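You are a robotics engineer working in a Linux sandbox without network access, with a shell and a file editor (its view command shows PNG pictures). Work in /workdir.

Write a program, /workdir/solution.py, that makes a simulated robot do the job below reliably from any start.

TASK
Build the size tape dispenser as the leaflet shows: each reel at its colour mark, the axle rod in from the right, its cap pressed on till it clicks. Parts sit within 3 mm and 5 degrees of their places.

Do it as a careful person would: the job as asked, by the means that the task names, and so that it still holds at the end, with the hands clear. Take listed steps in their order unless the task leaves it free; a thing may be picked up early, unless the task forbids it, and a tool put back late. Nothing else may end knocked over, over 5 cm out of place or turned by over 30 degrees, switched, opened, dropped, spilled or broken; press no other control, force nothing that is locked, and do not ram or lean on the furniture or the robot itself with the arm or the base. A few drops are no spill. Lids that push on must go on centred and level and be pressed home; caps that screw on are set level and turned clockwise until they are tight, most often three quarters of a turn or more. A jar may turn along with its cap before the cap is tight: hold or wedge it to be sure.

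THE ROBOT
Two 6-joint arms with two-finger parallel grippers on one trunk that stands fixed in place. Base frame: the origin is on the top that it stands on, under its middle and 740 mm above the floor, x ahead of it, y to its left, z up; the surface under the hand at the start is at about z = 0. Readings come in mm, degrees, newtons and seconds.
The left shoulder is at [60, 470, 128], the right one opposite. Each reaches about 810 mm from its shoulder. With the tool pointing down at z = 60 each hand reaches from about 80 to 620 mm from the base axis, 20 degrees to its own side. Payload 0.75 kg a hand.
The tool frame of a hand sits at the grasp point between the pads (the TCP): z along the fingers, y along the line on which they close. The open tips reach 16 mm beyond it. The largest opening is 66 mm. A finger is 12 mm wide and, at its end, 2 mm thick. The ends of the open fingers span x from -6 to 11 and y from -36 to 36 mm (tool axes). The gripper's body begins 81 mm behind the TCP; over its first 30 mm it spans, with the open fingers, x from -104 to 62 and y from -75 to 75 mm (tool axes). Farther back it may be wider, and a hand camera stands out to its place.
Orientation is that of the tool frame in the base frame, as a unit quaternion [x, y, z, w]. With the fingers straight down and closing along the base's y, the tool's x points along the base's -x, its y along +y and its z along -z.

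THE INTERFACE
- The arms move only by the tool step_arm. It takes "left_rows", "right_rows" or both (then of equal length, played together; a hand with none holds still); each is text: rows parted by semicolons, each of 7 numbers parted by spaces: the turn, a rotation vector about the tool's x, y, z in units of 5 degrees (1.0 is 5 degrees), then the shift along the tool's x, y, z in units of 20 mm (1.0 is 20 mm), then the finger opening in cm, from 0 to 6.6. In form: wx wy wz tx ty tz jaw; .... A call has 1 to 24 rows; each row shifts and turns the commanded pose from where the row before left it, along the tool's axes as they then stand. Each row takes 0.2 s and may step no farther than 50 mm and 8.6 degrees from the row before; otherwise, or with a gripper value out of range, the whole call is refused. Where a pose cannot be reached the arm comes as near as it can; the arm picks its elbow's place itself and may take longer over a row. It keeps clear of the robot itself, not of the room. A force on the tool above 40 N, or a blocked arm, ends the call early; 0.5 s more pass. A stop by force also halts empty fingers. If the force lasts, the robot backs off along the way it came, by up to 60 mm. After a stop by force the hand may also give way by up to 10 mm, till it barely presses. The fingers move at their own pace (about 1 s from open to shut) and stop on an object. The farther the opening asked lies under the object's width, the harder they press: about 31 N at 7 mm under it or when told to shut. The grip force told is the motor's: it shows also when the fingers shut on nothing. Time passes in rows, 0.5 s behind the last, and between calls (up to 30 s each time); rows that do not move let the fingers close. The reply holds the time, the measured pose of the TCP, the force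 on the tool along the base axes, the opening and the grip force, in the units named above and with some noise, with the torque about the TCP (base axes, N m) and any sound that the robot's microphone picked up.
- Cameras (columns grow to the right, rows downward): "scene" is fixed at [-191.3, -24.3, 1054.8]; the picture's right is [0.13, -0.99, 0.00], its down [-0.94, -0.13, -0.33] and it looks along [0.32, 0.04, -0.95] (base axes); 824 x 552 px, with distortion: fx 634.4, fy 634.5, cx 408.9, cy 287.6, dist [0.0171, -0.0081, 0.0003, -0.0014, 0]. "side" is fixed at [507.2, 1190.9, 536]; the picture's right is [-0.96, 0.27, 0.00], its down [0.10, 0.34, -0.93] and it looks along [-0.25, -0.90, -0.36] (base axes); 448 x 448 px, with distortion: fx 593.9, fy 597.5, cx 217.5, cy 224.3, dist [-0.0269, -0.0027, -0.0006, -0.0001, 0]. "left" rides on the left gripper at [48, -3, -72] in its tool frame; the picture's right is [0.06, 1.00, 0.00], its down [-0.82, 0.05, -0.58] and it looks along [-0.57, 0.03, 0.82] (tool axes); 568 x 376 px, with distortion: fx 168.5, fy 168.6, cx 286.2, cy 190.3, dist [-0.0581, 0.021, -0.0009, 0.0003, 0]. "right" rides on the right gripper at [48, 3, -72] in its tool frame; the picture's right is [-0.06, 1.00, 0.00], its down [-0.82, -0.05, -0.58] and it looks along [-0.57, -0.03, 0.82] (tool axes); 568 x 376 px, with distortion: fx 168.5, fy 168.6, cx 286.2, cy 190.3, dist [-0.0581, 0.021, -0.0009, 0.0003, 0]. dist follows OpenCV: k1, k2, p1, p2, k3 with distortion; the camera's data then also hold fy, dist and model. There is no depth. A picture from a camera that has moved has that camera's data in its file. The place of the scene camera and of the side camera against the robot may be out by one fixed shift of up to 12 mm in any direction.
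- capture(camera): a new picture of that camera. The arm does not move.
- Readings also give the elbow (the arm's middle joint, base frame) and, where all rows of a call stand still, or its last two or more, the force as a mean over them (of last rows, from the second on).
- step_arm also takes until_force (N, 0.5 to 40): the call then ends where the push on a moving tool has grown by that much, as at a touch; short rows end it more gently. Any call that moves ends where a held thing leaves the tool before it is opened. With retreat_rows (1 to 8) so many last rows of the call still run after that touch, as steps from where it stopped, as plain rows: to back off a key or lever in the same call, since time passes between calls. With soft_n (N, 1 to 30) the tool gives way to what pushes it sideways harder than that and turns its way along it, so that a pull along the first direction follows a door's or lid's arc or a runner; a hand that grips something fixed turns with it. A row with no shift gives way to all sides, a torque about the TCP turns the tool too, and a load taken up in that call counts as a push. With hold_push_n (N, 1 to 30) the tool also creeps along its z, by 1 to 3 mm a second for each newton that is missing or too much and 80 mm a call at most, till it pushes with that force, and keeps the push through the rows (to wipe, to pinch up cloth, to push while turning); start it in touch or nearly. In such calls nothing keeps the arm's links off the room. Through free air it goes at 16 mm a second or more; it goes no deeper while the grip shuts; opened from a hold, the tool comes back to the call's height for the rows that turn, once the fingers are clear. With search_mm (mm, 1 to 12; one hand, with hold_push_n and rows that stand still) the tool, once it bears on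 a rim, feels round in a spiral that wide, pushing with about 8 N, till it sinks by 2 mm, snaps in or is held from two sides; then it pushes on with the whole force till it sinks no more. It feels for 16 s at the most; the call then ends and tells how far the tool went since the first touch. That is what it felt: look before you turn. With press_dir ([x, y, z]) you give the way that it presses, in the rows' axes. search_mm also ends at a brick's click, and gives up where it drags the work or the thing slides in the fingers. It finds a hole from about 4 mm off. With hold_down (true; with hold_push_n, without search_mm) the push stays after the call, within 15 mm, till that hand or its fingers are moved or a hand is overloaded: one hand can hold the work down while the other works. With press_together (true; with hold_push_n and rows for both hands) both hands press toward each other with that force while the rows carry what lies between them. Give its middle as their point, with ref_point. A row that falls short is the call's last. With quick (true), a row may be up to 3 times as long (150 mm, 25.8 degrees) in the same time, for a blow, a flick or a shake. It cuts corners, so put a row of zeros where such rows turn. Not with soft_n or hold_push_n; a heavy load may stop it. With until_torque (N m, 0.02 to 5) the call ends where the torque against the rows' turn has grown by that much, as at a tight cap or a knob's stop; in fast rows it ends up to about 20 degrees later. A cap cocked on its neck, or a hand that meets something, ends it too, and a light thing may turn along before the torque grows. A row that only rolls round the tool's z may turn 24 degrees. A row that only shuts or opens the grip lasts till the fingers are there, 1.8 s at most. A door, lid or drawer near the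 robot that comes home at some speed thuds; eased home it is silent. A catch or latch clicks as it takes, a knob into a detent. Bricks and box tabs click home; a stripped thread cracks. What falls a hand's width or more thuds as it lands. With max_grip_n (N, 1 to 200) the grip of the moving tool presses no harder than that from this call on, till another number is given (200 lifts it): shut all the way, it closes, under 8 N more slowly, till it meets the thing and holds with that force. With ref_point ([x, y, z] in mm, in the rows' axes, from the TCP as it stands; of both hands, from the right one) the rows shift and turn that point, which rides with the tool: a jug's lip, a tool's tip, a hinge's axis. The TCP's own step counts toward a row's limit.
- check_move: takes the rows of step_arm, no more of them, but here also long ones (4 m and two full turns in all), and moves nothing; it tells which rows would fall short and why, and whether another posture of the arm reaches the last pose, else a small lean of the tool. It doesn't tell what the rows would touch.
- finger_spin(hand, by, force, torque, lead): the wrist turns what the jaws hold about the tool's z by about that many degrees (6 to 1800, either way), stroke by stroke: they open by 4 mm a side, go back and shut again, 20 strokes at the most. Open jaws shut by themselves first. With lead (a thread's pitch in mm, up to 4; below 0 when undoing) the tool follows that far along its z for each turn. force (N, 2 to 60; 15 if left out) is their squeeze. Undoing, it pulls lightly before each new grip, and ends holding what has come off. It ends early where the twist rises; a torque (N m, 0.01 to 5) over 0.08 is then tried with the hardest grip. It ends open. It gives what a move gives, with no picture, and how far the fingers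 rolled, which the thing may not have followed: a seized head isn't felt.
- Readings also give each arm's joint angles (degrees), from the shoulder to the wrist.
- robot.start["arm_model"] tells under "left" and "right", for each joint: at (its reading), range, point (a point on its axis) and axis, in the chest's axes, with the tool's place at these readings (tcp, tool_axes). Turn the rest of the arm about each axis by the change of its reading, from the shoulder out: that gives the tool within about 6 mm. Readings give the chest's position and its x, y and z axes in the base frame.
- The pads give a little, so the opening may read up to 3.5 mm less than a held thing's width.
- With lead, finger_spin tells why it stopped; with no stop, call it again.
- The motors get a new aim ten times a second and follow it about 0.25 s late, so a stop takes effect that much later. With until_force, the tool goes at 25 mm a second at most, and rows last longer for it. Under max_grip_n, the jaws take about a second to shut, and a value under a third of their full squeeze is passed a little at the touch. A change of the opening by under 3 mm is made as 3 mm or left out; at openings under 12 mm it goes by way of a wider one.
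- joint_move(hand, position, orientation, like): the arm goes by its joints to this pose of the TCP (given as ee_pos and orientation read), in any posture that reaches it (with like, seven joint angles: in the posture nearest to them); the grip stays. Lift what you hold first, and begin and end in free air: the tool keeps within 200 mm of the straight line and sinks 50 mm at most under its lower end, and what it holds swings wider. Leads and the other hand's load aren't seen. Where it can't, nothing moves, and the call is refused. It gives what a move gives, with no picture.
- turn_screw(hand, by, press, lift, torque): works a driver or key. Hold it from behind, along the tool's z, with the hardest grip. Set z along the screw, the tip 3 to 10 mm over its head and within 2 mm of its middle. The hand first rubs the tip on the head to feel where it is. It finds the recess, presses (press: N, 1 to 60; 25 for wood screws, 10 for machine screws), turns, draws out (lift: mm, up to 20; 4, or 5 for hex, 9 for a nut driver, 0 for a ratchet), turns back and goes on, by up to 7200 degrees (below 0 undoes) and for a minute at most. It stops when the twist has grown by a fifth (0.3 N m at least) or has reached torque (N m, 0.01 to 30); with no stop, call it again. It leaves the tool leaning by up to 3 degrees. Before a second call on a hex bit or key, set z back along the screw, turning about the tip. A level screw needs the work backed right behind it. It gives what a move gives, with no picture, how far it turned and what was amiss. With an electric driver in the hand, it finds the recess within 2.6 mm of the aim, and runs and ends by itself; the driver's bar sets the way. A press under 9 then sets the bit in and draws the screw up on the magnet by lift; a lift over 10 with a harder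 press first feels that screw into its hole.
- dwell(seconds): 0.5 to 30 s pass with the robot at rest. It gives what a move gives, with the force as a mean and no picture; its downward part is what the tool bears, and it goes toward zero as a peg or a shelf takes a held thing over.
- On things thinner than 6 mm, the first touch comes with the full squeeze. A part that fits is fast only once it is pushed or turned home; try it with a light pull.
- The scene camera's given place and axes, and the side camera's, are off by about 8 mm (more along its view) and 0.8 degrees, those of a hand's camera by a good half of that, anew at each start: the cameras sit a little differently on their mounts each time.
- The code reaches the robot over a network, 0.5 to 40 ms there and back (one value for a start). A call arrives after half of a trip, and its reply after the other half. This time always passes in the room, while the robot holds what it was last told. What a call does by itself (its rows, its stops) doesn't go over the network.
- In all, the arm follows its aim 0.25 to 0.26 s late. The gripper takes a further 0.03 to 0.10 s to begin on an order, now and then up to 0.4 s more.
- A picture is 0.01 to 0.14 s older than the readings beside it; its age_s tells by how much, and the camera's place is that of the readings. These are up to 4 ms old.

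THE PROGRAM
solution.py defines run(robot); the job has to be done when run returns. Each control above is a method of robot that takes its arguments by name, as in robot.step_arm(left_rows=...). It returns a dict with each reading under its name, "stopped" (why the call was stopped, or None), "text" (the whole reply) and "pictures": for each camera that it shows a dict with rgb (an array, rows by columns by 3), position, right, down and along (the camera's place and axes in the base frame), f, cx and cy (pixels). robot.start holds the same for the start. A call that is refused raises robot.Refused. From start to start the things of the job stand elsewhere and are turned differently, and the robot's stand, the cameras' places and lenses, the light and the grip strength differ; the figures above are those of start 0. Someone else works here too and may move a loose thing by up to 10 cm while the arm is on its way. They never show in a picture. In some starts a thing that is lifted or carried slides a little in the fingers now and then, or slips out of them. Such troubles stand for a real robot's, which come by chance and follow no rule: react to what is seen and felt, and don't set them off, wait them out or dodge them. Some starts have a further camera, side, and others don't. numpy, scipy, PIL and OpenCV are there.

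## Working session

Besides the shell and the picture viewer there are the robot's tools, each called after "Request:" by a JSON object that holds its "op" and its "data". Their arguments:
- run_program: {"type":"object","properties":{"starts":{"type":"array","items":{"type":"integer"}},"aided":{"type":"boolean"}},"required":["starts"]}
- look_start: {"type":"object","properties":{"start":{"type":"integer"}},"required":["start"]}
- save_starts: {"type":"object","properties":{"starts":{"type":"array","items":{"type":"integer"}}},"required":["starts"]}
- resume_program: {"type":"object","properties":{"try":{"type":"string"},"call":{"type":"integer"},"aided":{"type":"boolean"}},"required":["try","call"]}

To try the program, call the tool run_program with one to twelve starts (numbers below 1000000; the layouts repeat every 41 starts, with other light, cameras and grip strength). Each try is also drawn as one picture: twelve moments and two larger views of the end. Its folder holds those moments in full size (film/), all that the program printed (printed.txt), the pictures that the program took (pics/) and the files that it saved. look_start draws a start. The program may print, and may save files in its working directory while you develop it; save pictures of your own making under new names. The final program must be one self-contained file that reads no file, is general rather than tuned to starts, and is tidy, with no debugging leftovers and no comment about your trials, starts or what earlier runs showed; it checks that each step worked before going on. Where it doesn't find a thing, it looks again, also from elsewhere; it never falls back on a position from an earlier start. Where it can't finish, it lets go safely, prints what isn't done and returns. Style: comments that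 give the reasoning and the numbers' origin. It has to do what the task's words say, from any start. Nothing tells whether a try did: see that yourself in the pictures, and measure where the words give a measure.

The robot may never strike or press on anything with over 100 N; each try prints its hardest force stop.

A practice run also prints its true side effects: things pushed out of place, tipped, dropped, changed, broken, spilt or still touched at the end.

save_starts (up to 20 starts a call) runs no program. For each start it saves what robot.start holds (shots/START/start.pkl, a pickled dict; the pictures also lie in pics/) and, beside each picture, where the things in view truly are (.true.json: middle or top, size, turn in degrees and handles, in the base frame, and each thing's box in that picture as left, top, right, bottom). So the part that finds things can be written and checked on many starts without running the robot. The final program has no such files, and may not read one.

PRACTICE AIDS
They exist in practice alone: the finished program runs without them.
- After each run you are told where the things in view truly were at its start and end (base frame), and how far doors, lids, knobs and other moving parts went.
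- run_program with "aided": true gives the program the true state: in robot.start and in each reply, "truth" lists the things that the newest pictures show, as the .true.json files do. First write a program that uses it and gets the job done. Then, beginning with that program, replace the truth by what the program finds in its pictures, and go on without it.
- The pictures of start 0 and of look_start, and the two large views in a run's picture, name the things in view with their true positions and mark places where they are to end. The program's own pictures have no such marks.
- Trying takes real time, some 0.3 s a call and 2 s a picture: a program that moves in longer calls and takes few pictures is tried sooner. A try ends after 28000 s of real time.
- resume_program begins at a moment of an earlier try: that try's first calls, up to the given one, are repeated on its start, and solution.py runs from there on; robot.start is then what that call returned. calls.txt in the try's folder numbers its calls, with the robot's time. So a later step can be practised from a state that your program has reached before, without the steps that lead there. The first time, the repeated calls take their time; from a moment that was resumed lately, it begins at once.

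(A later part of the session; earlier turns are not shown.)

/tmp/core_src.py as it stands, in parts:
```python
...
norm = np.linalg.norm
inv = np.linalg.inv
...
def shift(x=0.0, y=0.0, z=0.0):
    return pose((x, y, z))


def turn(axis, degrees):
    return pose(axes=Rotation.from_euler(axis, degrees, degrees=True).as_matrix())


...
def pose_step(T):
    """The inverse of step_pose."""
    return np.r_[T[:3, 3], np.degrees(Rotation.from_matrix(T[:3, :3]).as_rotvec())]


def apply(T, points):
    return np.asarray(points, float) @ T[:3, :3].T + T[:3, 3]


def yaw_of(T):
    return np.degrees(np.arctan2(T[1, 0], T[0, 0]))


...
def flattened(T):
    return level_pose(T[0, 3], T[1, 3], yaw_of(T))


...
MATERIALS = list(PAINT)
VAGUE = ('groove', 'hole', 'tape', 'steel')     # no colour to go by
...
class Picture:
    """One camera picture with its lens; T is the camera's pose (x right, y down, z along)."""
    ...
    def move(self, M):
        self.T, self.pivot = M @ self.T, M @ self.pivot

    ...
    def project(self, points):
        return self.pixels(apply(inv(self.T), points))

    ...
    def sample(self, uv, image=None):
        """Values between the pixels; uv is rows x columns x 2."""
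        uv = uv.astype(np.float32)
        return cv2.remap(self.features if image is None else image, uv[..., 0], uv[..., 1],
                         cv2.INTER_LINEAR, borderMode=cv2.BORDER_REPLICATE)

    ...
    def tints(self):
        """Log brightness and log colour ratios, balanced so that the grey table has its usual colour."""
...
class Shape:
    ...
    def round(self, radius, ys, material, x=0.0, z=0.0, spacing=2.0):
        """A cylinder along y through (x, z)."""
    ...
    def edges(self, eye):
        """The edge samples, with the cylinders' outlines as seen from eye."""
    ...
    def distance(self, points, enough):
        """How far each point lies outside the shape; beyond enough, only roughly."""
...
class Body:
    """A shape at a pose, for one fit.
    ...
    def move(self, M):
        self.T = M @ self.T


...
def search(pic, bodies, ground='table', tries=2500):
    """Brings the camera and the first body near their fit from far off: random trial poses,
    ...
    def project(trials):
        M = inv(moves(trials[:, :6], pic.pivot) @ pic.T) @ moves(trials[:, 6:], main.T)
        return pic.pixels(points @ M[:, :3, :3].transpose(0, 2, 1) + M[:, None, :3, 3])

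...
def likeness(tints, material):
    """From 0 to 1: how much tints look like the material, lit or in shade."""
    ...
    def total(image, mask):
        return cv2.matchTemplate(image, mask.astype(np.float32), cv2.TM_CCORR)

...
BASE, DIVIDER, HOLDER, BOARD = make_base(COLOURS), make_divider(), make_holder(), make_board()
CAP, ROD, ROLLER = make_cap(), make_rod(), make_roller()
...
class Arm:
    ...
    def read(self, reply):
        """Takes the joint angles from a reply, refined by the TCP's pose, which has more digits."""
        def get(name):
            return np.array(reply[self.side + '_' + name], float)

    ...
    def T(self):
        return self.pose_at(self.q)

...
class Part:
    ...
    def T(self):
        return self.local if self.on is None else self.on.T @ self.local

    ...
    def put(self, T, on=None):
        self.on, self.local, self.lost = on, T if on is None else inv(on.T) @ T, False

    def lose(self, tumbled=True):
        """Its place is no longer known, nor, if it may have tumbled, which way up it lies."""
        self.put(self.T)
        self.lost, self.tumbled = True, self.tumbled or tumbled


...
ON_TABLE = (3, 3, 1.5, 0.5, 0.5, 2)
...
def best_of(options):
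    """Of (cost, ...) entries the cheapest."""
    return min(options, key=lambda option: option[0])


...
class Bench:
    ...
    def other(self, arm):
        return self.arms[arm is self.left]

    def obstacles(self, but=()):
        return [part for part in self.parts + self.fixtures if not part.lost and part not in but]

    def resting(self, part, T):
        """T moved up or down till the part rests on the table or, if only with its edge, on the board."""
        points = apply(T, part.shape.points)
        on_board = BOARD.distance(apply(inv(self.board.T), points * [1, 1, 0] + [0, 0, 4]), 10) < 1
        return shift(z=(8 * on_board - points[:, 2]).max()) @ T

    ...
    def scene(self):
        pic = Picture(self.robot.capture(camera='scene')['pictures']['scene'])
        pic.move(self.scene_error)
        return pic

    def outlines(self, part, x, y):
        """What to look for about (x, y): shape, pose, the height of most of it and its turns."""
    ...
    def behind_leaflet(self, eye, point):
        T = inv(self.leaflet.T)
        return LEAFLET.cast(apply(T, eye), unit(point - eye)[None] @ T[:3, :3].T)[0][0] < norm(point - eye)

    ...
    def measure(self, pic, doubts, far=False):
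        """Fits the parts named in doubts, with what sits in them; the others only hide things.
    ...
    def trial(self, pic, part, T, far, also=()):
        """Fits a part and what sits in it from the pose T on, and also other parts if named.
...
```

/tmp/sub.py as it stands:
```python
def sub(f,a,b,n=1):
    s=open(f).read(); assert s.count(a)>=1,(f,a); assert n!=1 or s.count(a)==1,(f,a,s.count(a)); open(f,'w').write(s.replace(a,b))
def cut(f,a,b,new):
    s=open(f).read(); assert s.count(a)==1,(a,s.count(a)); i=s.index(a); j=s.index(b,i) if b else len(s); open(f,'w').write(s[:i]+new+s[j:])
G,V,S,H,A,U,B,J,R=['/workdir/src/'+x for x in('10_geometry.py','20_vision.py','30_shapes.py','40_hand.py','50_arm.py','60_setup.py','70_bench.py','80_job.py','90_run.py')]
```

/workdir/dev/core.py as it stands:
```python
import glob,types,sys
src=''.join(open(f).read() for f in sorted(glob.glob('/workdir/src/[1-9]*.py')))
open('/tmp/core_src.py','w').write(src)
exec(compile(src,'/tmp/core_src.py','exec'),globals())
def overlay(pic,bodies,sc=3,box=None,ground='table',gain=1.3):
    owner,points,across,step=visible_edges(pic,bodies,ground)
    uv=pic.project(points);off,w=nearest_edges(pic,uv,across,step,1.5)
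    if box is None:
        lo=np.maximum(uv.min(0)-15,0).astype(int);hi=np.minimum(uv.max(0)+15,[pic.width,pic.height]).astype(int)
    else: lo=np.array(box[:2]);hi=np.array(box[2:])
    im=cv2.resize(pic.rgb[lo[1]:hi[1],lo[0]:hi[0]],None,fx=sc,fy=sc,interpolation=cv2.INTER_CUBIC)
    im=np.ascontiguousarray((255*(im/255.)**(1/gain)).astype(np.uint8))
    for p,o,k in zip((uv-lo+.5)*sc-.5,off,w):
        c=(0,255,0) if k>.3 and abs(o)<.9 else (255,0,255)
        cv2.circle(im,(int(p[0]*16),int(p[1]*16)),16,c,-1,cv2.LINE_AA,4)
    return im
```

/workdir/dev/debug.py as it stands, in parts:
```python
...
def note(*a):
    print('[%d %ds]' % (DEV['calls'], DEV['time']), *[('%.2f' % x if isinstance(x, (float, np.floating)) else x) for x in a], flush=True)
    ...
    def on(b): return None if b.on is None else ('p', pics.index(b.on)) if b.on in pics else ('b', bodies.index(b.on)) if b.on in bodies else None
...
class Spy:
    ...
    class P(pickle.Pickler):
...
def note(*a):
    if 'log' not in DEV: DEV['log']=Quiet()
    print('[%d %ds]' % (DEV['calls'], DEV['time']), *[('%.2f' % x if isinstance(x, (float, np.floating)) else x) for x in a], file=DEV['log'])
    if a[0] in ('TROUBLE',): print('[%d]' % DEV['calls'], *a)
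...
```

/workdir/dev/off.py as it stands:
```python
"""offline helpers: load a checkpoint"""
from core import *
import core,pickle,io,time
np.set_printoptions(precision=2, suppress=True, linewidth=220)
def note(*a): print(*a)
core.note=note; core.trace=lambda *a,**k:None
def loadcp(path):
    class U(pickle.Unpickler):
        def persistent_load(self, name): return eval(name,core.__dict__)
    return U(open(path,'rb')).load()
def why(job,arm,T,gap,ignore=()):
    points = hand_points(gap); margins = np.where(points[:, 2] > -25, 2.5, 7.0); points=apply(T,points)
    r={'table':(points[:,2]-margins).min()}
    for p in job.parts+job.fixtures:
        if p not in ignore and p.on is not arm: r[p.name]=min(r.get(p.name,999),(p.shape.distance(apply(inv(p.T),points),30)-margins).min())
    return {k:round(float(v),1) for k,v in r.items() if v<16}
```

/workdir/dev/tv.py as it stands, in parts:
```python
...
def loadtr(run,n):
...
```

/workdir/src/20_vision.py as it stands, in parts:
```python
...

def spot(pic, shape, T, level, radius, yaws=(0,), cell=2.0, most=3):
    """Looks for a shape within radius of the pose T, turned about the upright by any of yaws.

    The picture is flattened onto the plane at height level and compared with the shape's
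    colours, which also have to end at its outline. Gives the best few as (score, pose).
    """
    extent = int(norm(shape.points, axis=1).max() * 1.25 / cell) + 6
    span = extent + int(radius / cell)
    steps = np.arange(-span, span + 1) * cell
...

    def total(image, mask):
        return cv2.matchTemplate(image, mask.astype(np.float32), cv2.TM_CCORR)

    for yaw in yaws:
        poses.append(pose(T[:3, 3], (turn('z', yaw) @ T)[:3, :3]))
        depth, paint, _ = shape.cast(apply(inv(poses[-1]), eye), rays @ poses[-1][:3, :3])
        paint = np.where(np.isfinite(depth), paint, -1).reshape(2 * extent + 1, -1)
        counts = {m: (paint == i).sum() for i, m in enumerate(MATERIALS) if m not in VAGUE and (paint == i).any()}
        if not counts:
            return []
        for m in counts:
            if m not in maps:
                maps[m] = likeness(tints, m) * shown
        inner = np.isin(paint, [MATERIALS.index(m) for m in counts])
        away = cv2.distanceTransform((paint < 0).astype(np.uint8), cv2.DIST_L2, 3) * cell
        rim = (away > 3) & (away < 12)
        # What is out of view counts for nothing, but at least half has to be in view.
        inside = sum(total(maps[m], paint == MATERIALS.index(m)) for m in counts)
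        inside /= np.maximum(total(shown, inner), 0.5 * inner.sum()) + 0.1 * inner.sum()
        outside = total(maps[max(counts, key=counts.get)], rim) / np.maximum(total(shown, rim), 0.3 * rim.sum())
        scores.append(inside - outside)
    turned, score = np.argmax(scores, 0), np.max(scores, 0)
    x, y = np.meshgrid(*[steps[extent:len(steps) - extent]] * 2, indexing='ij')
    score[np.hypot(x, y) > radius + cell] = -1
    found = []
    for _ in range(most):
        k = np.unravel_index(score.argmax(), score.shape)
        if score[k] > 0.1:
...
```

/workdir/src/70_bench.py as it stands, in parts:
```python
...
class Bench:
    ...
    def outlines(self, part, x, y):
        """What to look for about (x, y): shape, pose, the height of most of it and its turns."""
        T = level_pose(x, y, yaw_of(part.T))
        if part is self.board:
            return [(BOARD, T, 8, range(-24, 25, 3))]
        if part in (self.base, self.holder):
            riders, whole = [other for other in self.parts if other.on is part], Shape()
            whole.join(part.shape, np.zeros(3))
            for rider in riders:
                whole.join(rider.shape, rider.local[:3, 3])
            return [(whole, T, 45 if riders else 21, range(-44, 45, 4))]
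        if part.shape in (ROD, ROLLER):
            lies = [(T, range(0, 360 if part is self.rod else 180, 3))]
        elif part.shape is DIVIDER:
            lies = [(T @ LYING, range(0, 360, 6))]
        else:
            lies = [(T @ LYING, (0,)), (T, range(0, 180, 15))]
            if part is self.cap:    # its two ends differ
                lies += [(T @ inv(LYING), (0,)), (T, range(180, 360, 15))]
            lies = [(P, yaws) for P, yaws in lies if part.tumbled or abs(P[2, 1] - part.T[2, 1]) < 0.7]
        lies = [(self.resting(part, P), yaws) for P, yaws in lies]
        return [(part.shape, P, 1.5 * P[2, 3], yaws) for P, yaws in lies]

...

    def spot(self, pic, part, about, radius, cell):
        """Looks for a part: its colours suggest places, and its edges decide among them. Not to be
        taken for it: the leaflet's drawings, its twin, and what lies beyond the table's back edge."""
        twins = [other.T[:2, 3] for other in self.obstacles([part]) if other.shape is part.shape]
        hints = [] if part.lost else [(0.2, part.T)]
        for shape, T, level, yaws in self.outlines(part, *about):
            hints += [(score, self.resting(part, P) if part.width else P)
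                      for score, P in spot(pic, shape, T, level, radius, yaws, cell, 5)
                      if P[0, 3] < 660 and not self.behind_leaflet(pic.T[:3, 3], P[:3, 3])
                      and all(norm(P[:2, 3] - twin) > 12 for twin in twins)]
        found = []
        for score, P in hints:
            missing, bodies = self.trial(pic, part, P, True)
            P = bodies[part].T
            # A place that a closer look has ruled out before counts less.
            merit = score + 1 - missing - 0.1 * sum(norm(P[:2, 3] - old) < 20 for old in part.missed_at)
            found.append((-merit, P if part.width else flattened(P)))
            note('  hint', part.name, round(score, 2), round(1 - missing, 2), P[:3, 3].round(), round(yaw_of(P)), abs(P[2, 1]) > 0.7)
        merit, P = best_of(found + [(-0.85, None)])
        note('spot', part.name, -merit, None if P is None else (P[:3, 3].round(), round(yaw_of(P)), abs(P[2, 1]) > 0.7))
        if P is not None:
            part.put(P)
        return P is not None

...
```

View /workdir/v/a.png

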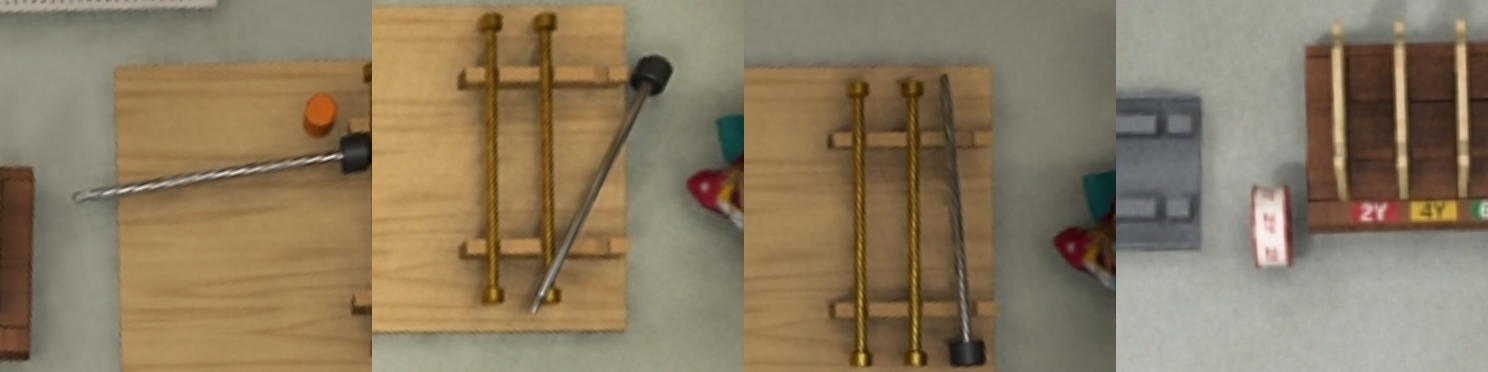

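```bash
cd /workdir/dev; python - <<'E'
exec(open('/tmp/sub.py').read())
sub(V,'''def spot(pic, shape, T, level,''','''def stripes(tints, material, cell):
    """From 0 to 1: grey stripes as wide as the steel's or the tape's, and darker or brighter than their ground."""
    width, operation, step = dict(steel=(14, cv2.MORPH_BLACKHAT, 0.3), tape=(32, cv2.MORPH_TOPHAT, 0.2))[material]
    stripe = cv2.morphologyEx(tints[..., 0] + 0.5 * tints[..., 1], operation, np.ones((int(width / cell) | 1,) * 2))
    return np.clip(stripe / step, 0, 1) * np.exp(-0.5 * (norm(tints[..., 1:], axis=-1) / 0.4) ** 4)


def spot(pic, shape, T, level,''')
sub(V,'''        counts = {m: (paint == i).sum() for i, m in enumerate(MATERIALS) if m not in VAGUE and (paint == i).any()}
        if not counts:
            return []
        for m in counts:
            if m not in maps:
                maps[m] = likeness(tints, m) * shown
''','''        counts = {m: (paint == i).sum() for i, m in enumerate(MATERIALS) if (paint == i).any()}
        # Steel and tape count only where little else shows: on the rod, and on a reel seen edge on.
        counts = {m: n for m, n in counts.items()
                  if m not in VAGUE or m in ('steel', 'tape') and n > 0.5 * sum(counts.values())}
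        if not counts:
            return []
        for m in counts:
            if m not in maps:
                maps[m] = (stripes(tints, m, cell) if m in VAGUE else likeness(tints, m)) * shown
''')
sub(B,'''        taken for it: the leaflet's drawings, its twin, and what lies beyond the table's back edge."""
        twins = [other.T[:2, 3] for other in self.obstacles([part]) if other.shape is part.shape]
''','''        taken for it: the leaflet's drawings, its like, and what lies beyond the table's back edge."""
        twins = [other.T[:2, 3] for other in self.obstacles([part]) if other.width == part.width > 0]
''')
sub(B,'''                      and all(norm(P[:2, 3] - twin) > 12 for twin in twins)]''','''                      and all(norm(P[:2, 3] - twin) > 12 for twin in twins)
                      and all(norm(P[:2, 3] - arm.shoulder[:2]) > 115 for arm in self.arms)]''')
E
cat spots3.py | head -40; cat > t2.py <<'E'
from off import *
import json,re
def load(f):
    d=json.load(open(f[:-4]+'.json')); d['rgb']=cv2.imread(f)[...,::-1].copy(); return Picture(d)
for s,name in ((76,'rod'),(74,'rod'),(70,'rod'),(77,'rod'),(73,'red reel')):
    d='/workdir/runs/035_start%d/'%s
    job=loadcp(sorted(glob.glob(d+'cp_*surveyed.pkl'))[-1])
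    p=load(sorted(glob.glob(d+'pics/*scene.png'))[-1]); p.move(job.scene_error)
    part=[q for q in job.parts if q.name==name][0]; part.lose(); part.missed_at=[]
    tr=pickle.load(open(d+'end.pkl','rb'))
    print('==',s,[(e['centre'],e.get('yaw'),e.get('tilt')) for e in tr if name.split()[-1] in e['name']][0])
    t=time.time(); job.spot(p,part,(300,-280) if name=='rod' else (272,136),260,2.5); print(round(time.time()-t,1), apply(part.T,(0,43*(name=='rod'),0)))
E
python t2.py
```

```text
from spots2 import *
import re
core.trace=lambda *a,**k:None
seen=set()
for d in sorted(glob.glob('/workdir/runs/029*')):
    s=int(d.split('start')[1]);log=open(d+'/log.txt').read()
    cp=sorted(glob.glob(d+'/cp_*'))[0];job=loadcp(cp)
    call=int(re.search(r'\[(\d+) \d+s\] spot cap',log).group(1))
    f=min(glob.glob(d+'/pics/*_scene.png'),key=lambda f:abs(int(f.split('/')[-1].split('_')[0])-call*1.27))
    pic=Picture(getpic(f));pic.move(job.scene_error)
    tr=pickle.load(open(sorted(glob.glob(d+'/tr/*.pkl'))[25],'rb'))['truth'];out=[]
    parts=list(job.reels.values())+[job.cap]
    for p in parts: p.lost=True;p.missed_at=[np.zeros(2)]
    t0=time.time()
    for part in parts:
        LOG.clear();job.spot(pic,part,(320,0),540,2.5)
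        P=np.array([t['centre'][:2] for t in tr if t['name'].endswith(part.name.split()[-1])])
        H=[(h[2]+h[3],h[2],h[3],norm(P-h[4][:2],axis=1).min()<22,h[6]) for h in LOG if h[0]=='  hint']
        g=lambda L:'%.2f+%.2f'%max(L)[1:3] if L else '-'
        out.append('%s %s/%s/%s'%(part.name[0],g([h for h in H if h[3] and h[4]]),g([h for h in H if h[3] and not h[4]]),g([h for h in H if not h[3]])))
    print(s,' | '.join(out),'%.0fs'%(time.time()-t0),flush=True)
== 76 ([387.0, -235.0, 16.0], 7.0, 93)
  hint rod 0.3 0.68 [261. -58.  14.] -6 False
spot rod 0.9781434513697452 (array([261., -58.,  14.]), -6, np.False_)
1.5 [265.36 -16.8    2.92]
== 74 ([328.0, -411.0, 25.0], -133.0, 82)
  hint rod 0.35 0.69 [ 383. -441.   20.] 57 False
  hint rod 0.3 0.52 [277. -52.  14.] -2 False
  hint rod 0.28 0.45 [278. -67.  10.] 2 False
spot rod 1.0409255048601282 (array([ 383., -441.,   20.]), 57, np.False_)
2.0 [ 350.76 -419.44   39.27]
== 70 ([349.0, -406.0, 30.0], -86.0, 90)
  hint rod 0.32 0.73 [ 312. -413.   18.] -86 False
  hint rod 0.27 0.31 [ 210. -437.   14.] -80 False
spot rod 1.0562062812984592 (array([ 312., -413.,   18.]), -86, np.False_)
2.2 [ 354.89 -409.23   17.38]
== 77 ([348.0, -412.0, 28.0], -87.0, 88)
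  hint rod 0.3 0.32 [ 201. -444.   14.] -84 False
  hint rod 0.29 0.72 [ 307. -423.   23.] -85 False
spot rod 1.0105388043329357 (array([ 307., -423.,   23.]), -85, np.False_)
1.6 [ 349.29 -419.67   26.15]
== 73 ([270.0, 135.0, 28.0], 0.0, 90)
  hint red reel 0.54 0.0 [270. 136.  28.] -165 False
  hint red reel 0.27 0.0 [247. 131.  28.] -165 False
  hint red reel 0.21 0.37 [ 371. -108.   29.] -174 False
  hint red reel 0.21 0.07 [498.  96.  29.] -85 False
  hint red reel 0.2 0.15 [433.  37.  24.] -170 False
spot red reel 0.85 None
0.3 [272.03 136.09 148.92]
```

```bash
cd /workdir/dev; cat > t.py <<'E'
from core import *
import pickle,json
def load(f):
    d=json.load(open(f[:-4]+'.json')); d['rgb']=cv2.imread(f)[...,::-1].copy(); return Picture(d)
ims=[]
for s,c in ((76,(387,-235,16)),(74,(328,-411,25)),(70,(349,-406,30)),(77,(348,-412,28))):
    f=sorted(glob.glob('/workdir/runs/035_start%d/pics/*scene.png'%s))[-1]
    p=load(f)
    st=np.arange(-150,150,2.5)
    g=np.stack(np.meshgrid(c[0]-st,c[1]-st,[c[2]],indexing='ij'),-1)[:,:,0]
    t=p.sample(p.project(g),p.tints())
    k=np.ones((7,7))
    a=stripes(t,'steel',2.5)
    b=np.clip(cv2.morphologyEx(t[...,1]+t[...,2],cv2.MORPH_BLACKHAT,k)/0.4,0,1)
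    c=np.clip(cv2.morphologyEx(t[...,0]+t[...,1]+t[...,2],cv2.MORPH_BLACKHAT,k)/0.4,0,1)
    ims.append(np.concatenate([a,b,c]))
cv2.imwrite('/workdir/v/a.png',cv2.resize((255*np.concatenate(ims,1)).astype(np.uint8),None,fx=2.5,fy=2.5,interpolation=0))
E
python t.py
```

```text
(no output)
```

View /workdir/v/a.png

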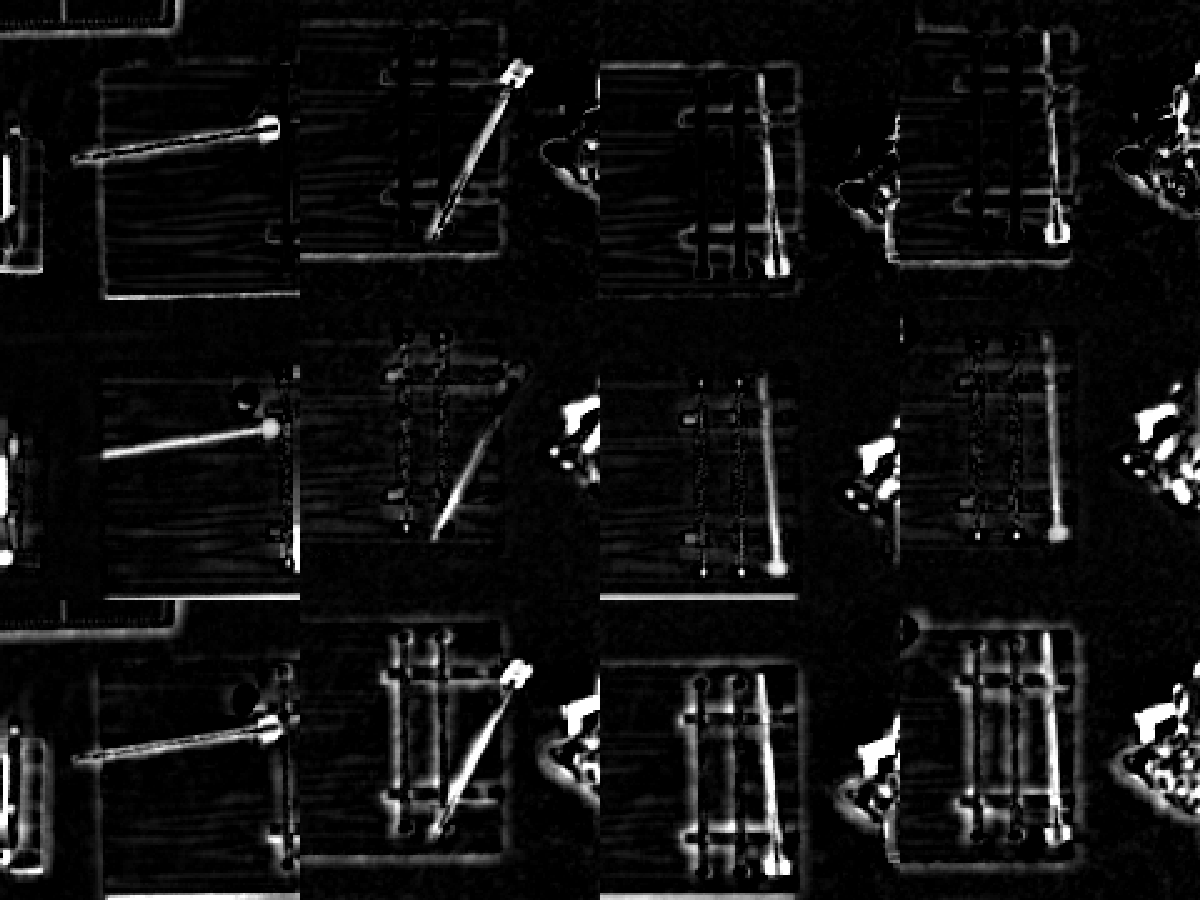

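```bash
cd /workdir/dev; python - <<'E'
exec(open('/tmp/sub.py').read())
sub(V,'''    return np.clip(stripe / step, 0, 1) * np.exp(-0.5 * (norm(tints[..., 1:], axis=-1) / 0.4) ** 4)
''','''    stripe = cv2.morphologyEx(stripe, cv2.MORPH_CLOSE, np.ones((3, 3)))     # bridges a highlight or the lettering
    return np.clip(stripe / step, 0, 1) * np.exp(-0.5 * (norm(tints[..., 1:], axis=-1) / 0.5) ** 4)
''')
cut(B,'''    def spot(self, pic, part, about''','''        merit, P = best_of(found''','''    def could_lie(self, part, P):
        """Whether a part may be at P: not beyond the table's back edge, inside something else or where its like is."""
        others = self.obstacles([part, self.board]) if part.width else []
        return P[0, 3] < 660 and not any(
            other.shape is part.shape and norm(P[:2, 3] - other.T[:2, 3]) < 12
            or (other.shape.distance(apply(inv(other.T) @ P, part.shape.points), 5) < -2).mean() > 0.25 for other in others)

    def spot(self, pic, part, about, radius, cell):
        """Looks for a part: its colours suggest places, and its edges decide among them.
        The leaflet's drawings must not be taken for it."""
        hints = [] if part.lost else [(0.2, part.T)]
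        for shape, T, level, yaws in self.outlines(part, *about):
            spots = [(score, self.resting(part, P) if part.width else P)
                     for score, P in spot(pic, shape, T, level, radius, yaws, cell, 8)]
            hints += [(score, P) for score, P in spots
                      if self.could_lie(part, P) and not self.behind_leaflet(pic.T[:3, 3], P[:3, 3])][:5]
        found = []
        for score, P in hints:
            missing, bodies = self.trial(pic, part, P, True)
            P = bodies[part].T
            # From afar, a reel seen edge on shows no edges to go by.
            merit = score + (1 - missing if bodies[part].seen > 10 else score)
            # A place that a closer look has ruled out before counts less.
            merit -= 0.1 * sum(norm(P[:2, 3] - old) < 20 for old in part.missed_at)
            found.append((-merit, P if part.width else flattened(P)))
            note('  hint', part.name, round(score, 2), round(1 - missing, 2), P[:3, 3].round(), round(yaw_of(P)), abs(P[2, 1]) > 0.7, bodies[part].seen)
''')
E
python t2.py
```

```text
== 76 ([387.0, -235.0, 16.0], 7.0, 93)
  hint rod 0.35 0.68 [261. -58.  14.] -6 False 144
  hint rod 0.35 0.73 [262. -44.  11.] -1 False 153
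  hint rod 0.33 0.46 [ 385. -301.   24.] 11 False 153
  hint rod 0.3 0.66 [260. -63.  16.] -2 False 148
spot rod 1.076548814331549 (array([262., -44.,  11.]), -1, np.False_)
1.8 [262.64  -1.33  11.42]
== 74 ([328.0, -411.0, 25.0], -133.0, 82)
  hint rod 0.43 0.69 [ 383. -441.   20.] 57 False 106
  hint rod 0.34 0.57 [277. -50.  13.] -1 False 149
  hint rod 0.33 0.53 [277. -30.  14.] -4 False 156
  hint rod 0.32 0.48 [279. -61.   5.] 6 False 145
  hint rod 0.29 0.47 [ 266. -378.   14.] -121 False 138
spot rod 1.115813737400705 (array([ 383., -441.,   20.]), 57, np.False_)
1.8 [ 350.76 -419.44   39.27]
== 70 ([349.0, -406.0, 30.0], -86.0, 90)
  hint rod 0.38 0.73 [ 312. -413.   18.] -86 False 140
  hint rod 0.27 0.59 [ 427. -402.   20.] 84 False 114
  hint rod 0.26 0.24 [ 269. -553.   20.] 6 False 139
spot rod 1.1128356219878386 (array([ 312., -413.,   18.]), -86, np.False_)
2.8 [ 354.89 -409.23   17.38]
== 77 ([348.0, -412.0, 28.0], -87.0, 88)
  hint rod 0.33 0.72 [ 307. -423.   23.] -85 False 153
spot rod 1.0482273892867195 (array([ 307., -423.,   23.]), -85, np.False_)
1.4 [ 349.29 -419.67   26.15]
== 73 ([270.0, 135.0, 28.0], 0.0, 90)
  hint red reel 0.54 0.0 [270. 136.  28.] -165 False 0
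  hint red reel 0.25 0.0 [247. 131.  28.] -165 False 0
  hint red reel 0.25 0.37 [ 371. -108.   29.] -174 False 63
  hint red reel 0.2 0.15 [433.  37.  24.] -170 False 38
  hint red reel 0.18 0.0 [297. 230.  29.] -171 False 17
spot red reel 1.076881542678956 (array([270., 136.,  28.]), -165, np.False_)
0.3 [269.5 136.   28. ]
```

```bash
cd /workdir/dev; python - <<'E'
exec(open('/tmp/sub.py').read())
cut(V,'''        counts = {m: (paint == i).sum() for i''','''        away = cv2.distanceTransform''','''        # Steel and tape count only where little else shows: on the rod, and on a reel seen edge on.
        # Any edge's shadow looks like the steel, so the knob has to count as much as all of that.
        masks = {m: (paint == i) * (4 if m == 'knob' else 1) for i, m in enumerate(MATERIALS) if (paint == i).any()
                 and (m not in VAGUE or m in ('steel', 'tape') and (paint == i).sum() > 0.5 * (paint >= 0).sum())}
        if not masks:
            return []
        for m in masks:
            if m not in maps:
                maps[m] = (stripes(tints, m, cell) if m in VAGUE else likeness(tints, m)) * shown
        inner, main = sum(masks.values()), max(masks, key=lambda m: np.count_nonzero(masks[m]))
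''')
sub(V,"sum(total(maps[m], paint == MATERIALS.index(m)) for m in counts)","sum(total(maps[m], mask) for m, mask in masks.items())")
sub(V,"maps[max(counts, key=counts.get)]","maps[main]")
E
python t2.py
```

```text
== 76 ([387.0, -235.0, 16.0], 7.0, 93)
spot rod 0.85 None
1.0 [ 235.59 -412.3    25.66]
== 74 ([328.0, -411.0, 25.0], -133.0, 82)
spot rod 0.85 None
1.2 [270.4  510.93  75.44]
== 70 ([349.0, -406.0, 30.0], -86.0, 90)
spot rod 0.85 None
1.2 [ 251.57 -428.7    12.27]
== 77 ([348.0, -412.0, 28.0], -87.0, 88)
spot rod 0.85 None
1.1 [ 236.5  -418.08   33.76]
== 73 ([270.0, 135.0, 28.0], 0.0, 90)
  hint red reel 0.54 0.0 [270. 136.  28.] -165 False 0
  hint red reel 0.25 0.0 [247. 131.  28.] -165 False 0
  hint red reel 0.25 0.37 [ 371. -108.   29.] -174 False 63
  hint red reel 0.2 0.15 [433.  37.  24.] -170 False 38
  hint red reel 0.18 0.0 [297. 230.  29.] -171 False 17
spot red reel 1.076881542678956 (array([270., 136.,  28.]), -165, np.False_)
0.3 [269.5 136.   28. ]
```

```bash
cd /workdir/dev; python - <<'E'
exec(open('/tmp/sub.py').read())
cut(V,'''def stripes(tints''','''def spot(pic''','''# Greys are everywhere, so a grey thing is known by being darker or brighter than its ground: the
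# most that it is wide (mm), which of the two, and by how much in log brightness.
GREYS = dict(steel=(14, cv2.MORPH_BLACKHAT, 0.3), knob=(32, cv2.MORPH_BLACKHAT, 0.7), tape=(32, cv2.MORPH_TOPHAT, 0.2))


def standing_out(tints, material, cell):
    width, operation, step = GREYS[material]
    lead = cv2.morphologyEx(tints[..., 0] + 0.5 * tints[..., 1], operation, np.ones((int(width / cell) | 1,) * 2))
    lead = cv2.morphologyEx(lead, cv2.MORPH_CLOSE, np.ones((3, 3)))     # bridges a highlight or the lettering
    return np.clip(lead / step, 0, 1) * np.exp(-0.5 * (norm(tints[..., 1:], axis=-1) / 0.5) ** 4)


''')
sub(V,"(stripes(tints, m, cell) if m in VAGUE else likeness(tints, m))","(standing_out(tints, m, cell) if m in GREYS else likeness(tints, m))")
sub(V,"m in ('steel', 'tape') and (paint","m in GREYS and (paint")
E
python t2.py
```

```text
== 76 ([387.0, -235.0, 16.0], 7.0, 93)
  hint rod 0.54 0.46 [ 385. -301.   24.] 11 False 153
  hint rod 0.44 0.24 [ 448. -320.   19.] -78 False 133
  hint rod 0.43 0.26 [ 435. -343.   16.] -107 False 107
  hint rod 0.42 0.41 [ 416. -468.   14.] -6 False 148
  hint rod 0.42 0.64 [ 412. -366.   17.] -156 False 94
spot rod 1.0653261712715176 (array([ 412., -366.,   17.]), -156, np.False_)
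2.0 [ 426.38 -394.2   -12.28]
== 74 ([328.0, -411.0, 25.0], -133.0, 82)
  hint rod 0.66 0.61 [ 374. -437.   13.] 60 False 137
  hint rod 0.53 0.65 [ 409. -421.   15.] 11 False 109
  hint rod 0.53 0.27 [ 461. -477.   14.] -113 False 129
  hint rod 0.52 0.37 [ 413. -506.   16.] 179 False 144
  hint rod 0.51 0.23 [ 463. -463.   12.] -99 False 139
spot rod 1.2716908456959286 (array([ 374., -437.,   13.]), 60, np.False_)
1.9 [ 337.4  -416.06   19.67]
== 70 ([349.0, -406.0, 30.0], -86.0, 90)
  hint rod 0.6 0.75 [ 312. -412.   20.] -86 False 141
  hint rod 0.49 0.32 [ 265. -466.   20.] -178 False 141
  hint rod 0.44 0.28 [ 210. -414.   20.] 89 False 157
  hint rod 0.42 0.27 [ 299. -445.   26.] -136 False 152
spot rod 1.3442184812180202 (array([ 312., -412.,   20.]), -86, np.False_)
3.0 [ 354.85 -408.76   18.67]
== 77 ([348.0, -412.0, 28.0], -87.0, 88)
  hint rod 0.59 0.71 [ 307. -423.   23.] -85 False 154
  hint rod 0.45 0.33 [ 204. -423.   20.] 86 False 152
  hint rod 0.45 0.25 [ 299. -460.   29.] -128 False 162
  hint rod 0.45 0.3 [ 258. -477.   18.] -177 False 145
  hint rod 0.44 0.37 [ 252. -382.   20.] 7 False 140
spot rod 1.3002423796345564 (array([ 307., -423.,   23.]), -85, np.False_)
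1.7 [ 349.4  -419.85   25.69]
== 73 ([270.0, 135.0, 28.0], 0.0, 90)
  hint red reel 0.54 0.0 [270. 136.  28.] -165 False 0
  hint red reel 0.25 0.0 [247. 131.  28.] -165 False 0
  hint red reel 0.25 0.37 [ 371. -108.   29.] -174 False 63
  hint red reel 0.2 0.15 [433.  37.  24.] -170 False 38
  hint red reel 0.18 0.0 [297. 230.  29.] -171 False 17
spot red reel 1.076881542678956 (array([270., 136.,  28.]), -165, np.False_)
0.2 [269.5 136.   28. ]
```

```bash
cd /workdir/dev; cat > t3.py <<'E'
from off import *
import json,re
def load(f):
    d=json.load(open(f[:-4]+'.json')); d['rgb']=cv2.imread(f)[...,::-1].copy(); return Picture(d)
d='/workdir/runs/035_start76/'
job=loadcp(sorted(glob.glob(d+'cp_*surveyed.pkl'))[-1]); print(job.scene_error[:3,3], job.board.T[:3,3])
p=load(sorted(glob.glob(d+'pics/*scene.png'))[-1]); p.move(job.scene_error)
part=job.rod; part.lose(); part.missed_at=[]
shape,T,level,yaws=job.outlines(part,300,-280)[0]
h=spot(p,shape,T,level,260,yaws,2.5,3); P=job.resting(part,h[0][1]); print(P[:3,3],yaw_of(P))
ims=[]
box=np.r_[p.project(np.array([387,-260,10.]))-[90,45],p.project(np.array([387,-260,10.]))+[90,45]].astype(int)
ims.append(overlay(p,[Body(ROD,P),Body(BOARD,job.board.T)],4,box))
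m,b=job.trial(p,part,P,True); ims.append(overlay(p,list(b.values()),4,box))
cv2.imwrite('/workdir/v/a.png',np.concatenate(ims,1)[...,::-1])
E
python t3.py
```

```text
[-9.52 21.71  0.  ] [ 355.5  -304.96    1.1 ]
[ 390.   -280.     19.83] 10.815553344720676
```

View /workdir/v/a.png

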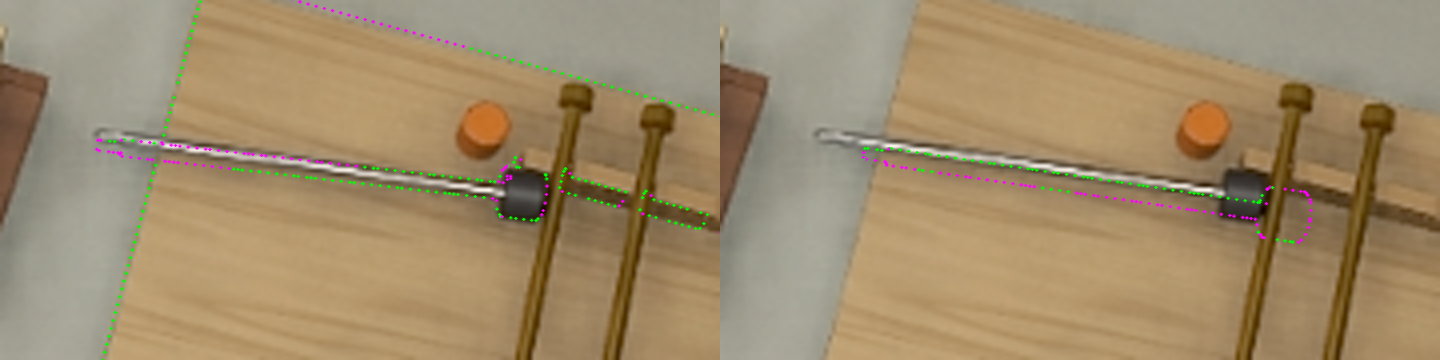

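```bash
cd /workdir/dev; python - <<'E'
exec(open('/tmp/sub.py').read())
sub(B,'''            missing, bodies = self.trial(pic, part, P, True)
            P = bodies[part].T
            # From afar, a reel seen edge on shows no edges to go by.
            merit = score + (1 - missing if bodies[part].seen > 10 else score)
''','''            # The steel's highlight misleads a wide search, and from afar a reel seen edge on shows no edges.
            missing, bodies = self.trial(pic, part, P, part is not self.rod)
            P = bodies[part].T
            merit = score + (1 - missing if bodies[part].seen > 10 else score)
            merit = (merit + 4 * score) / 3 if part is self.rod else merit
''')
E
python t2.py | grep -v "^  hint red"; cat > t3.py <<'E'
from off import *
from tv import loadtr
import re
for d in sorted(glob.glob('/workdir/runs/034_*'))[:9]:
    log=open(d+'/log.txt').read()
    m=re.search(r'#(\d+) board\+rod',log)
    if not m: continue
    pics,B,dd=loadtr(d.split('/')[-1],int(m.group(1))); pic=pics[0]
    job=loadcp(sorted(glob.glob(d+'/cp_*blue.pkl'))[0])
    T=[b for b in B if b.name=='ROD'][0].T
    job.board.put(B[0].T if B[0].name=='BOARD' else [b for b in B if b.name=='BOARD'][0].T)
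    job.rod.put(shift(4,-5,-8)@T@turn('z',3)); job.rod.tumbled=True
    L=[];core.note=lambda *a:L.append(a)
    ok=job.spot(pic,job.rod,job.rod.T[:2,3],125,2)
    b=job.measure(pic,{job.rod:job.rod.loose,job.board:ON_TABLE})[job.rod]
    print(d[-2:],ok,[(a[2],a[3]) for a in L if a[0]=='  hint'],pose_step(inv(T)@job.rod.T).round(1),pose_step(inv(T)@b.T).round(1),round(b.match,2))
E
python t3.py | sed 's/np.float64//g'
```

```text
== 76 ([387.0, -235.0, 16.0], 7.0, 93)
  hint rod 0.54 0.49 [ 388. -282.   20.] 12 False 154
  hint rod 0.44 0.28 [ 449. -327.   20.] -85 False 146
  hint rod 0.43 0.31 [ 447. -347.   21.] -109 False 145
  hint rod 0.42 0.16 [ 416. -472.   12.] -27 False 160
  hint rod 0.42 0.37 [ 407. -382.   21.] -172 False 153
spot rod 1.0671971622637455 (array([ 388., -282.,   20.]), 12, np.False_)
1.3 [ 379.24 -240.26   21.1 ]
== 74 ([328.0, -411.0, 25.0], -133.0, 82)
  hint rod 0.66 0.57 [ 370. -435.   14.] 62 False 149
  hint rod 0.53 0.37 [ 411. -406.   15.] 2 False 154
  hint rod 0.53 0.27 [ 460. -479.   15.] -116 False 132
  hint rod 0.52 0.23 [ 428. -503.   19.] -164 False 151
  hint rod 0.51 0.21 [ 465. -456.   13.] -90 False 142
spot rod 1.2898522609029606 (array([ 370., -435.,   14.]), 62, np.False_)
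1.3 [ 332.64 -414.23   13.68]
== 70 ([349.0, -406.0, 30.0], -86.0, 90)
  hint rod 0.6 0.74 [ 312. -412.   20.] -86 False 142
  hint rod 0.49 0.38 [ 269. -466.   20.] -174 False 141
  hint rod 0.44 0.3 [ 211. -414.   20.] 89 False 150
  hint rod 0.42 0.2 [ 311. -428.   17.] -103 False 152
spot rod 1.2409305348056814 (array([ 312., -412.,   20.]), -86, np.False_)
2.5 [ 354.82 -408.43   19.55]
== 77 ([348.0, -412.0, 28.0], -87.0, 88)
  hint rod 0.59 0.72 [ 307. -424.   22.] -85 False 154
  hint rod 0.45 0.33 [ 204. -424.   20.] 87 False 149
  hint rod 0.45 0.14 [ 299. -456.   21.] -127 False 157
  hint rod 0.45 0.2 [ 251. -477.   21.] 175 False 149
  hint rod 0.44 0.27 [ 237. -380.   20.] 21 False 158
spot rod 1.2178836408543419 (array([ 307., -424.,   22.]), -85, np.False_)
1.2 [ 349.64 -420.22   24.7 ]
== 73 ([270.0, 135.0, 28.0], 0.0, 90)
spot red reel 1.076881542678956 (array([270., 136.,  28.]), -165, np.False_)
0.3 [269.5 136.   28. ]
51 True [(0.2, (0.58)), (0.49, (0.69)), (0.46, (0.18)), (0.46, (0.3)), (0.44, (0.31)), (0.42, (0.17))] [ 0.  -0.  -0.2 -0.2 -0.2 -0.1] [ 0.  -0.1  0.2 -0.3 -0.2 -0. ] 0.73
59 True [(0.2, (0.74)), (0.58, (0.84)), (0.54, (0.86)), (0.54, (0.31)), (0.54, (0.18)), (0.53, (0.74))] [  -0.2 -101.9   -1.4   -0.1   -2.   179.9] [   0.1 -102.    -0.7    0.1    1.  -179.8] 0.94
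60 True [(0.2, (0.49)), (0.53, (0.85)), (0.51, (0.28)), (0.5, (0.41)), (0.49, (0.27)), (0.48, (0.21))] [   0.1 -101.8   -2.    -0.1    2.8 -179.8] [   0.2 -101.9   -1.2   -0.1    1.7 -179.8] 0.95
61 True [(0.2, (0.76)), (0.48, (0.84)), (0.47, (0.75)), (0.47, (0.37)), (0.44, (0.2)), (0.42, (0.16))] [   0.3 -102.    -1.7    0.2    3.3 -179.6] [   0.1 -102.    -1.1    0.2    2.7 -179.8] 0.93
62 True [(0.2, (0.62)), (0.53, (0.85)), (0.51, (0.62)), (0.49, (0.27)), (0.48, (0.26)), (0.47, (0.26))] [   0.1 -102.    -1.4    0.3    1.1 -179.8] [   0.1 -102.1   -0.8    0.3    0.6 -179.9] 0.98
63 True [(0.2, (0.53)), (0.55, (0.29)), (0.54, (0.26)), (0.53, (0.3)), (0.52, (0.3)), (0.5, (0.62))] [ 0.1 -0.1  0.1 -0.4 -0.1 -0.2] [ 0.1 -0.2  0.3 -0.4 -0.1 -0.1] 0.65
64 True [(0.2, (0.68)), (0.54, (0.87)), (0.52, (0.22)), (0.51, (0.68)), (0.51, (0.26)), (0.49, (0.21))] [   0.1 -101.9   -1.3   -0.3    2.1 -179.9] [   0.1 -102.    -0.5   -0.3    0.9 -179.9] 0.98
65 True [(0.2, (0.42)), (0.59, (0.8)), (0.56, (0.36)), (0.55, (0.29)), (0.54, (0.26)), (0.51, (0.33))] [  -0.7 -101.3   -3.8   -1.3   -7.8  179. ] [   0.1 -101.5   -2.9    1.3    6.3 -179.8] 0.98
66 True [(0.2, (0.51)), (0.57, (0.8)), (0.54, (0.21)), (0.53, (0.49)), (0.53, (0.18)), (0.53, (0.26))] [  -0.7 -101.5   -3.7   -2.1   -6.3  179.1] [   0.5 -101.7   -2.     2.1    3.7 -179.4] 1.0
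```

```bash
cd /workdir/dev; python - <<'E'
exec(open('/tmp/sub.py').read())
sub(B,'''            merit = (merit + 4 * score) / 3 if part is self.rod else merit
''','')
sub(B,'''            lies = [(T, range(0, 360 if part is self.rod else 180, 3))]
''','''            # From near by, the rod's knob alone would fit either way round.
            lies = [(T, range(0, 180, 3) if part is not self.rod else range(0, 360, 3) if part.lost else range(-15, 16, 3))]
''')
E
python t3.py | sed 's/np.float64//g'
```

```text
51 True [(0.2, (0.58)), (0.49, (0.69)), (0.32, (0.25)), (0.32, (0.16)), (0.3, (0.33)), (0.28, (0.13))] [ 0.  -0.  -0.2 -0.2 -0.2 -0.1] [ 0.  -0.1  0.2 -0.3 -0.2 -0. ] 0.73
59 True [(0.2, (0.74)), (0.53, (0.74)), (0.42, (0.14)), (0.39, (0.13)), (0.31, (0.12)), (0.26, (0.19))] [ 0.1 -0.  -0.2 -0.3 -0.  -0.1] [ 0.  -0.  -0.1 -0.3 -0.  -0. ] 0.79
60 True [(0.2, (0.49)), (0.5, (0.41)), (0.38, (0.16)), (0.33, (0.2)), (0.27, (0.18)), (0.26, (0.21))] [-1.5 -0.  -3.1 -2.2 -0.4  1.7] [ 0.  -0.  -0.3 -0.2 -0.4 -0. ] 0.73
61 True [(0.2, (0.76)), (0.47, (0.75)), (0.4, (0.23)), (0.35, (0.16)), (0.34, (0.19)), (0.33, (0.15))] [ 0.1  0.  -0.4 -0.2 -0.1 -0. ] [ 0.1  0.  -0.3 -0.1 -0.1 -0. ] 0.79
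62 True [(0.2, (0.62)), (0.51, (0.62)), (0.34, (0.13)), (0.34, (0.2)), (0.28, (0.18)), (0.27, (0.11))] [ 0.  -0.  -0.6 -0.2 -0.2 -0.1] [ 0.1 -0.  -0.5 -0.2 -0.2 -0.1] 0.65
63 True [(0.2, (0.53)), (0.5, (0.62)), (0.39, (0.19)), (0.34, (0.23)), (0.3, (0.18)), (0.27, (0.12))] [ 0.1 -0.1  0.1 -0.4 -0.1 -0.2] [ 0.1 -0.2  0.3 -0.4 -0.1 -0.1] 0.65
64 True [(0.2, (0.68)), (0.51, (0.68)), (0.41, (0.11)), (0.33, (0.22)), (0.32, (0.26)), (0.31, (0.17))] [ 0.1 -0.1 -0.1 -0.3  0.2 -0.1] [ 0.1 -0.1 -0.1 -0.3  0.2 -0.1] 0.71
65 True [(0.2, (0.42)), (0.51, (0.55)), (0.41, (0.16)), (0.36, (0.21)), (0.3, (0.14)), (0.28, (0.15))] [ 0.1 -0.1  0.1 -0.3  0.2 -0.1] [ 0.1 -0.2  0.3 -0.4  0.2 -0.1] 0.57
66 False [(0.2, (0.51)), (0.54, (0.21)), (0.38, (0.13)), (0.33, (0.18)), (0.33, (0.17)), (0.26, (0.1))] [ 5.  4. -8.  0.  0.  3.] [  2.7   2.9 -10.    3.5   0.1   1.8] 0.4
```

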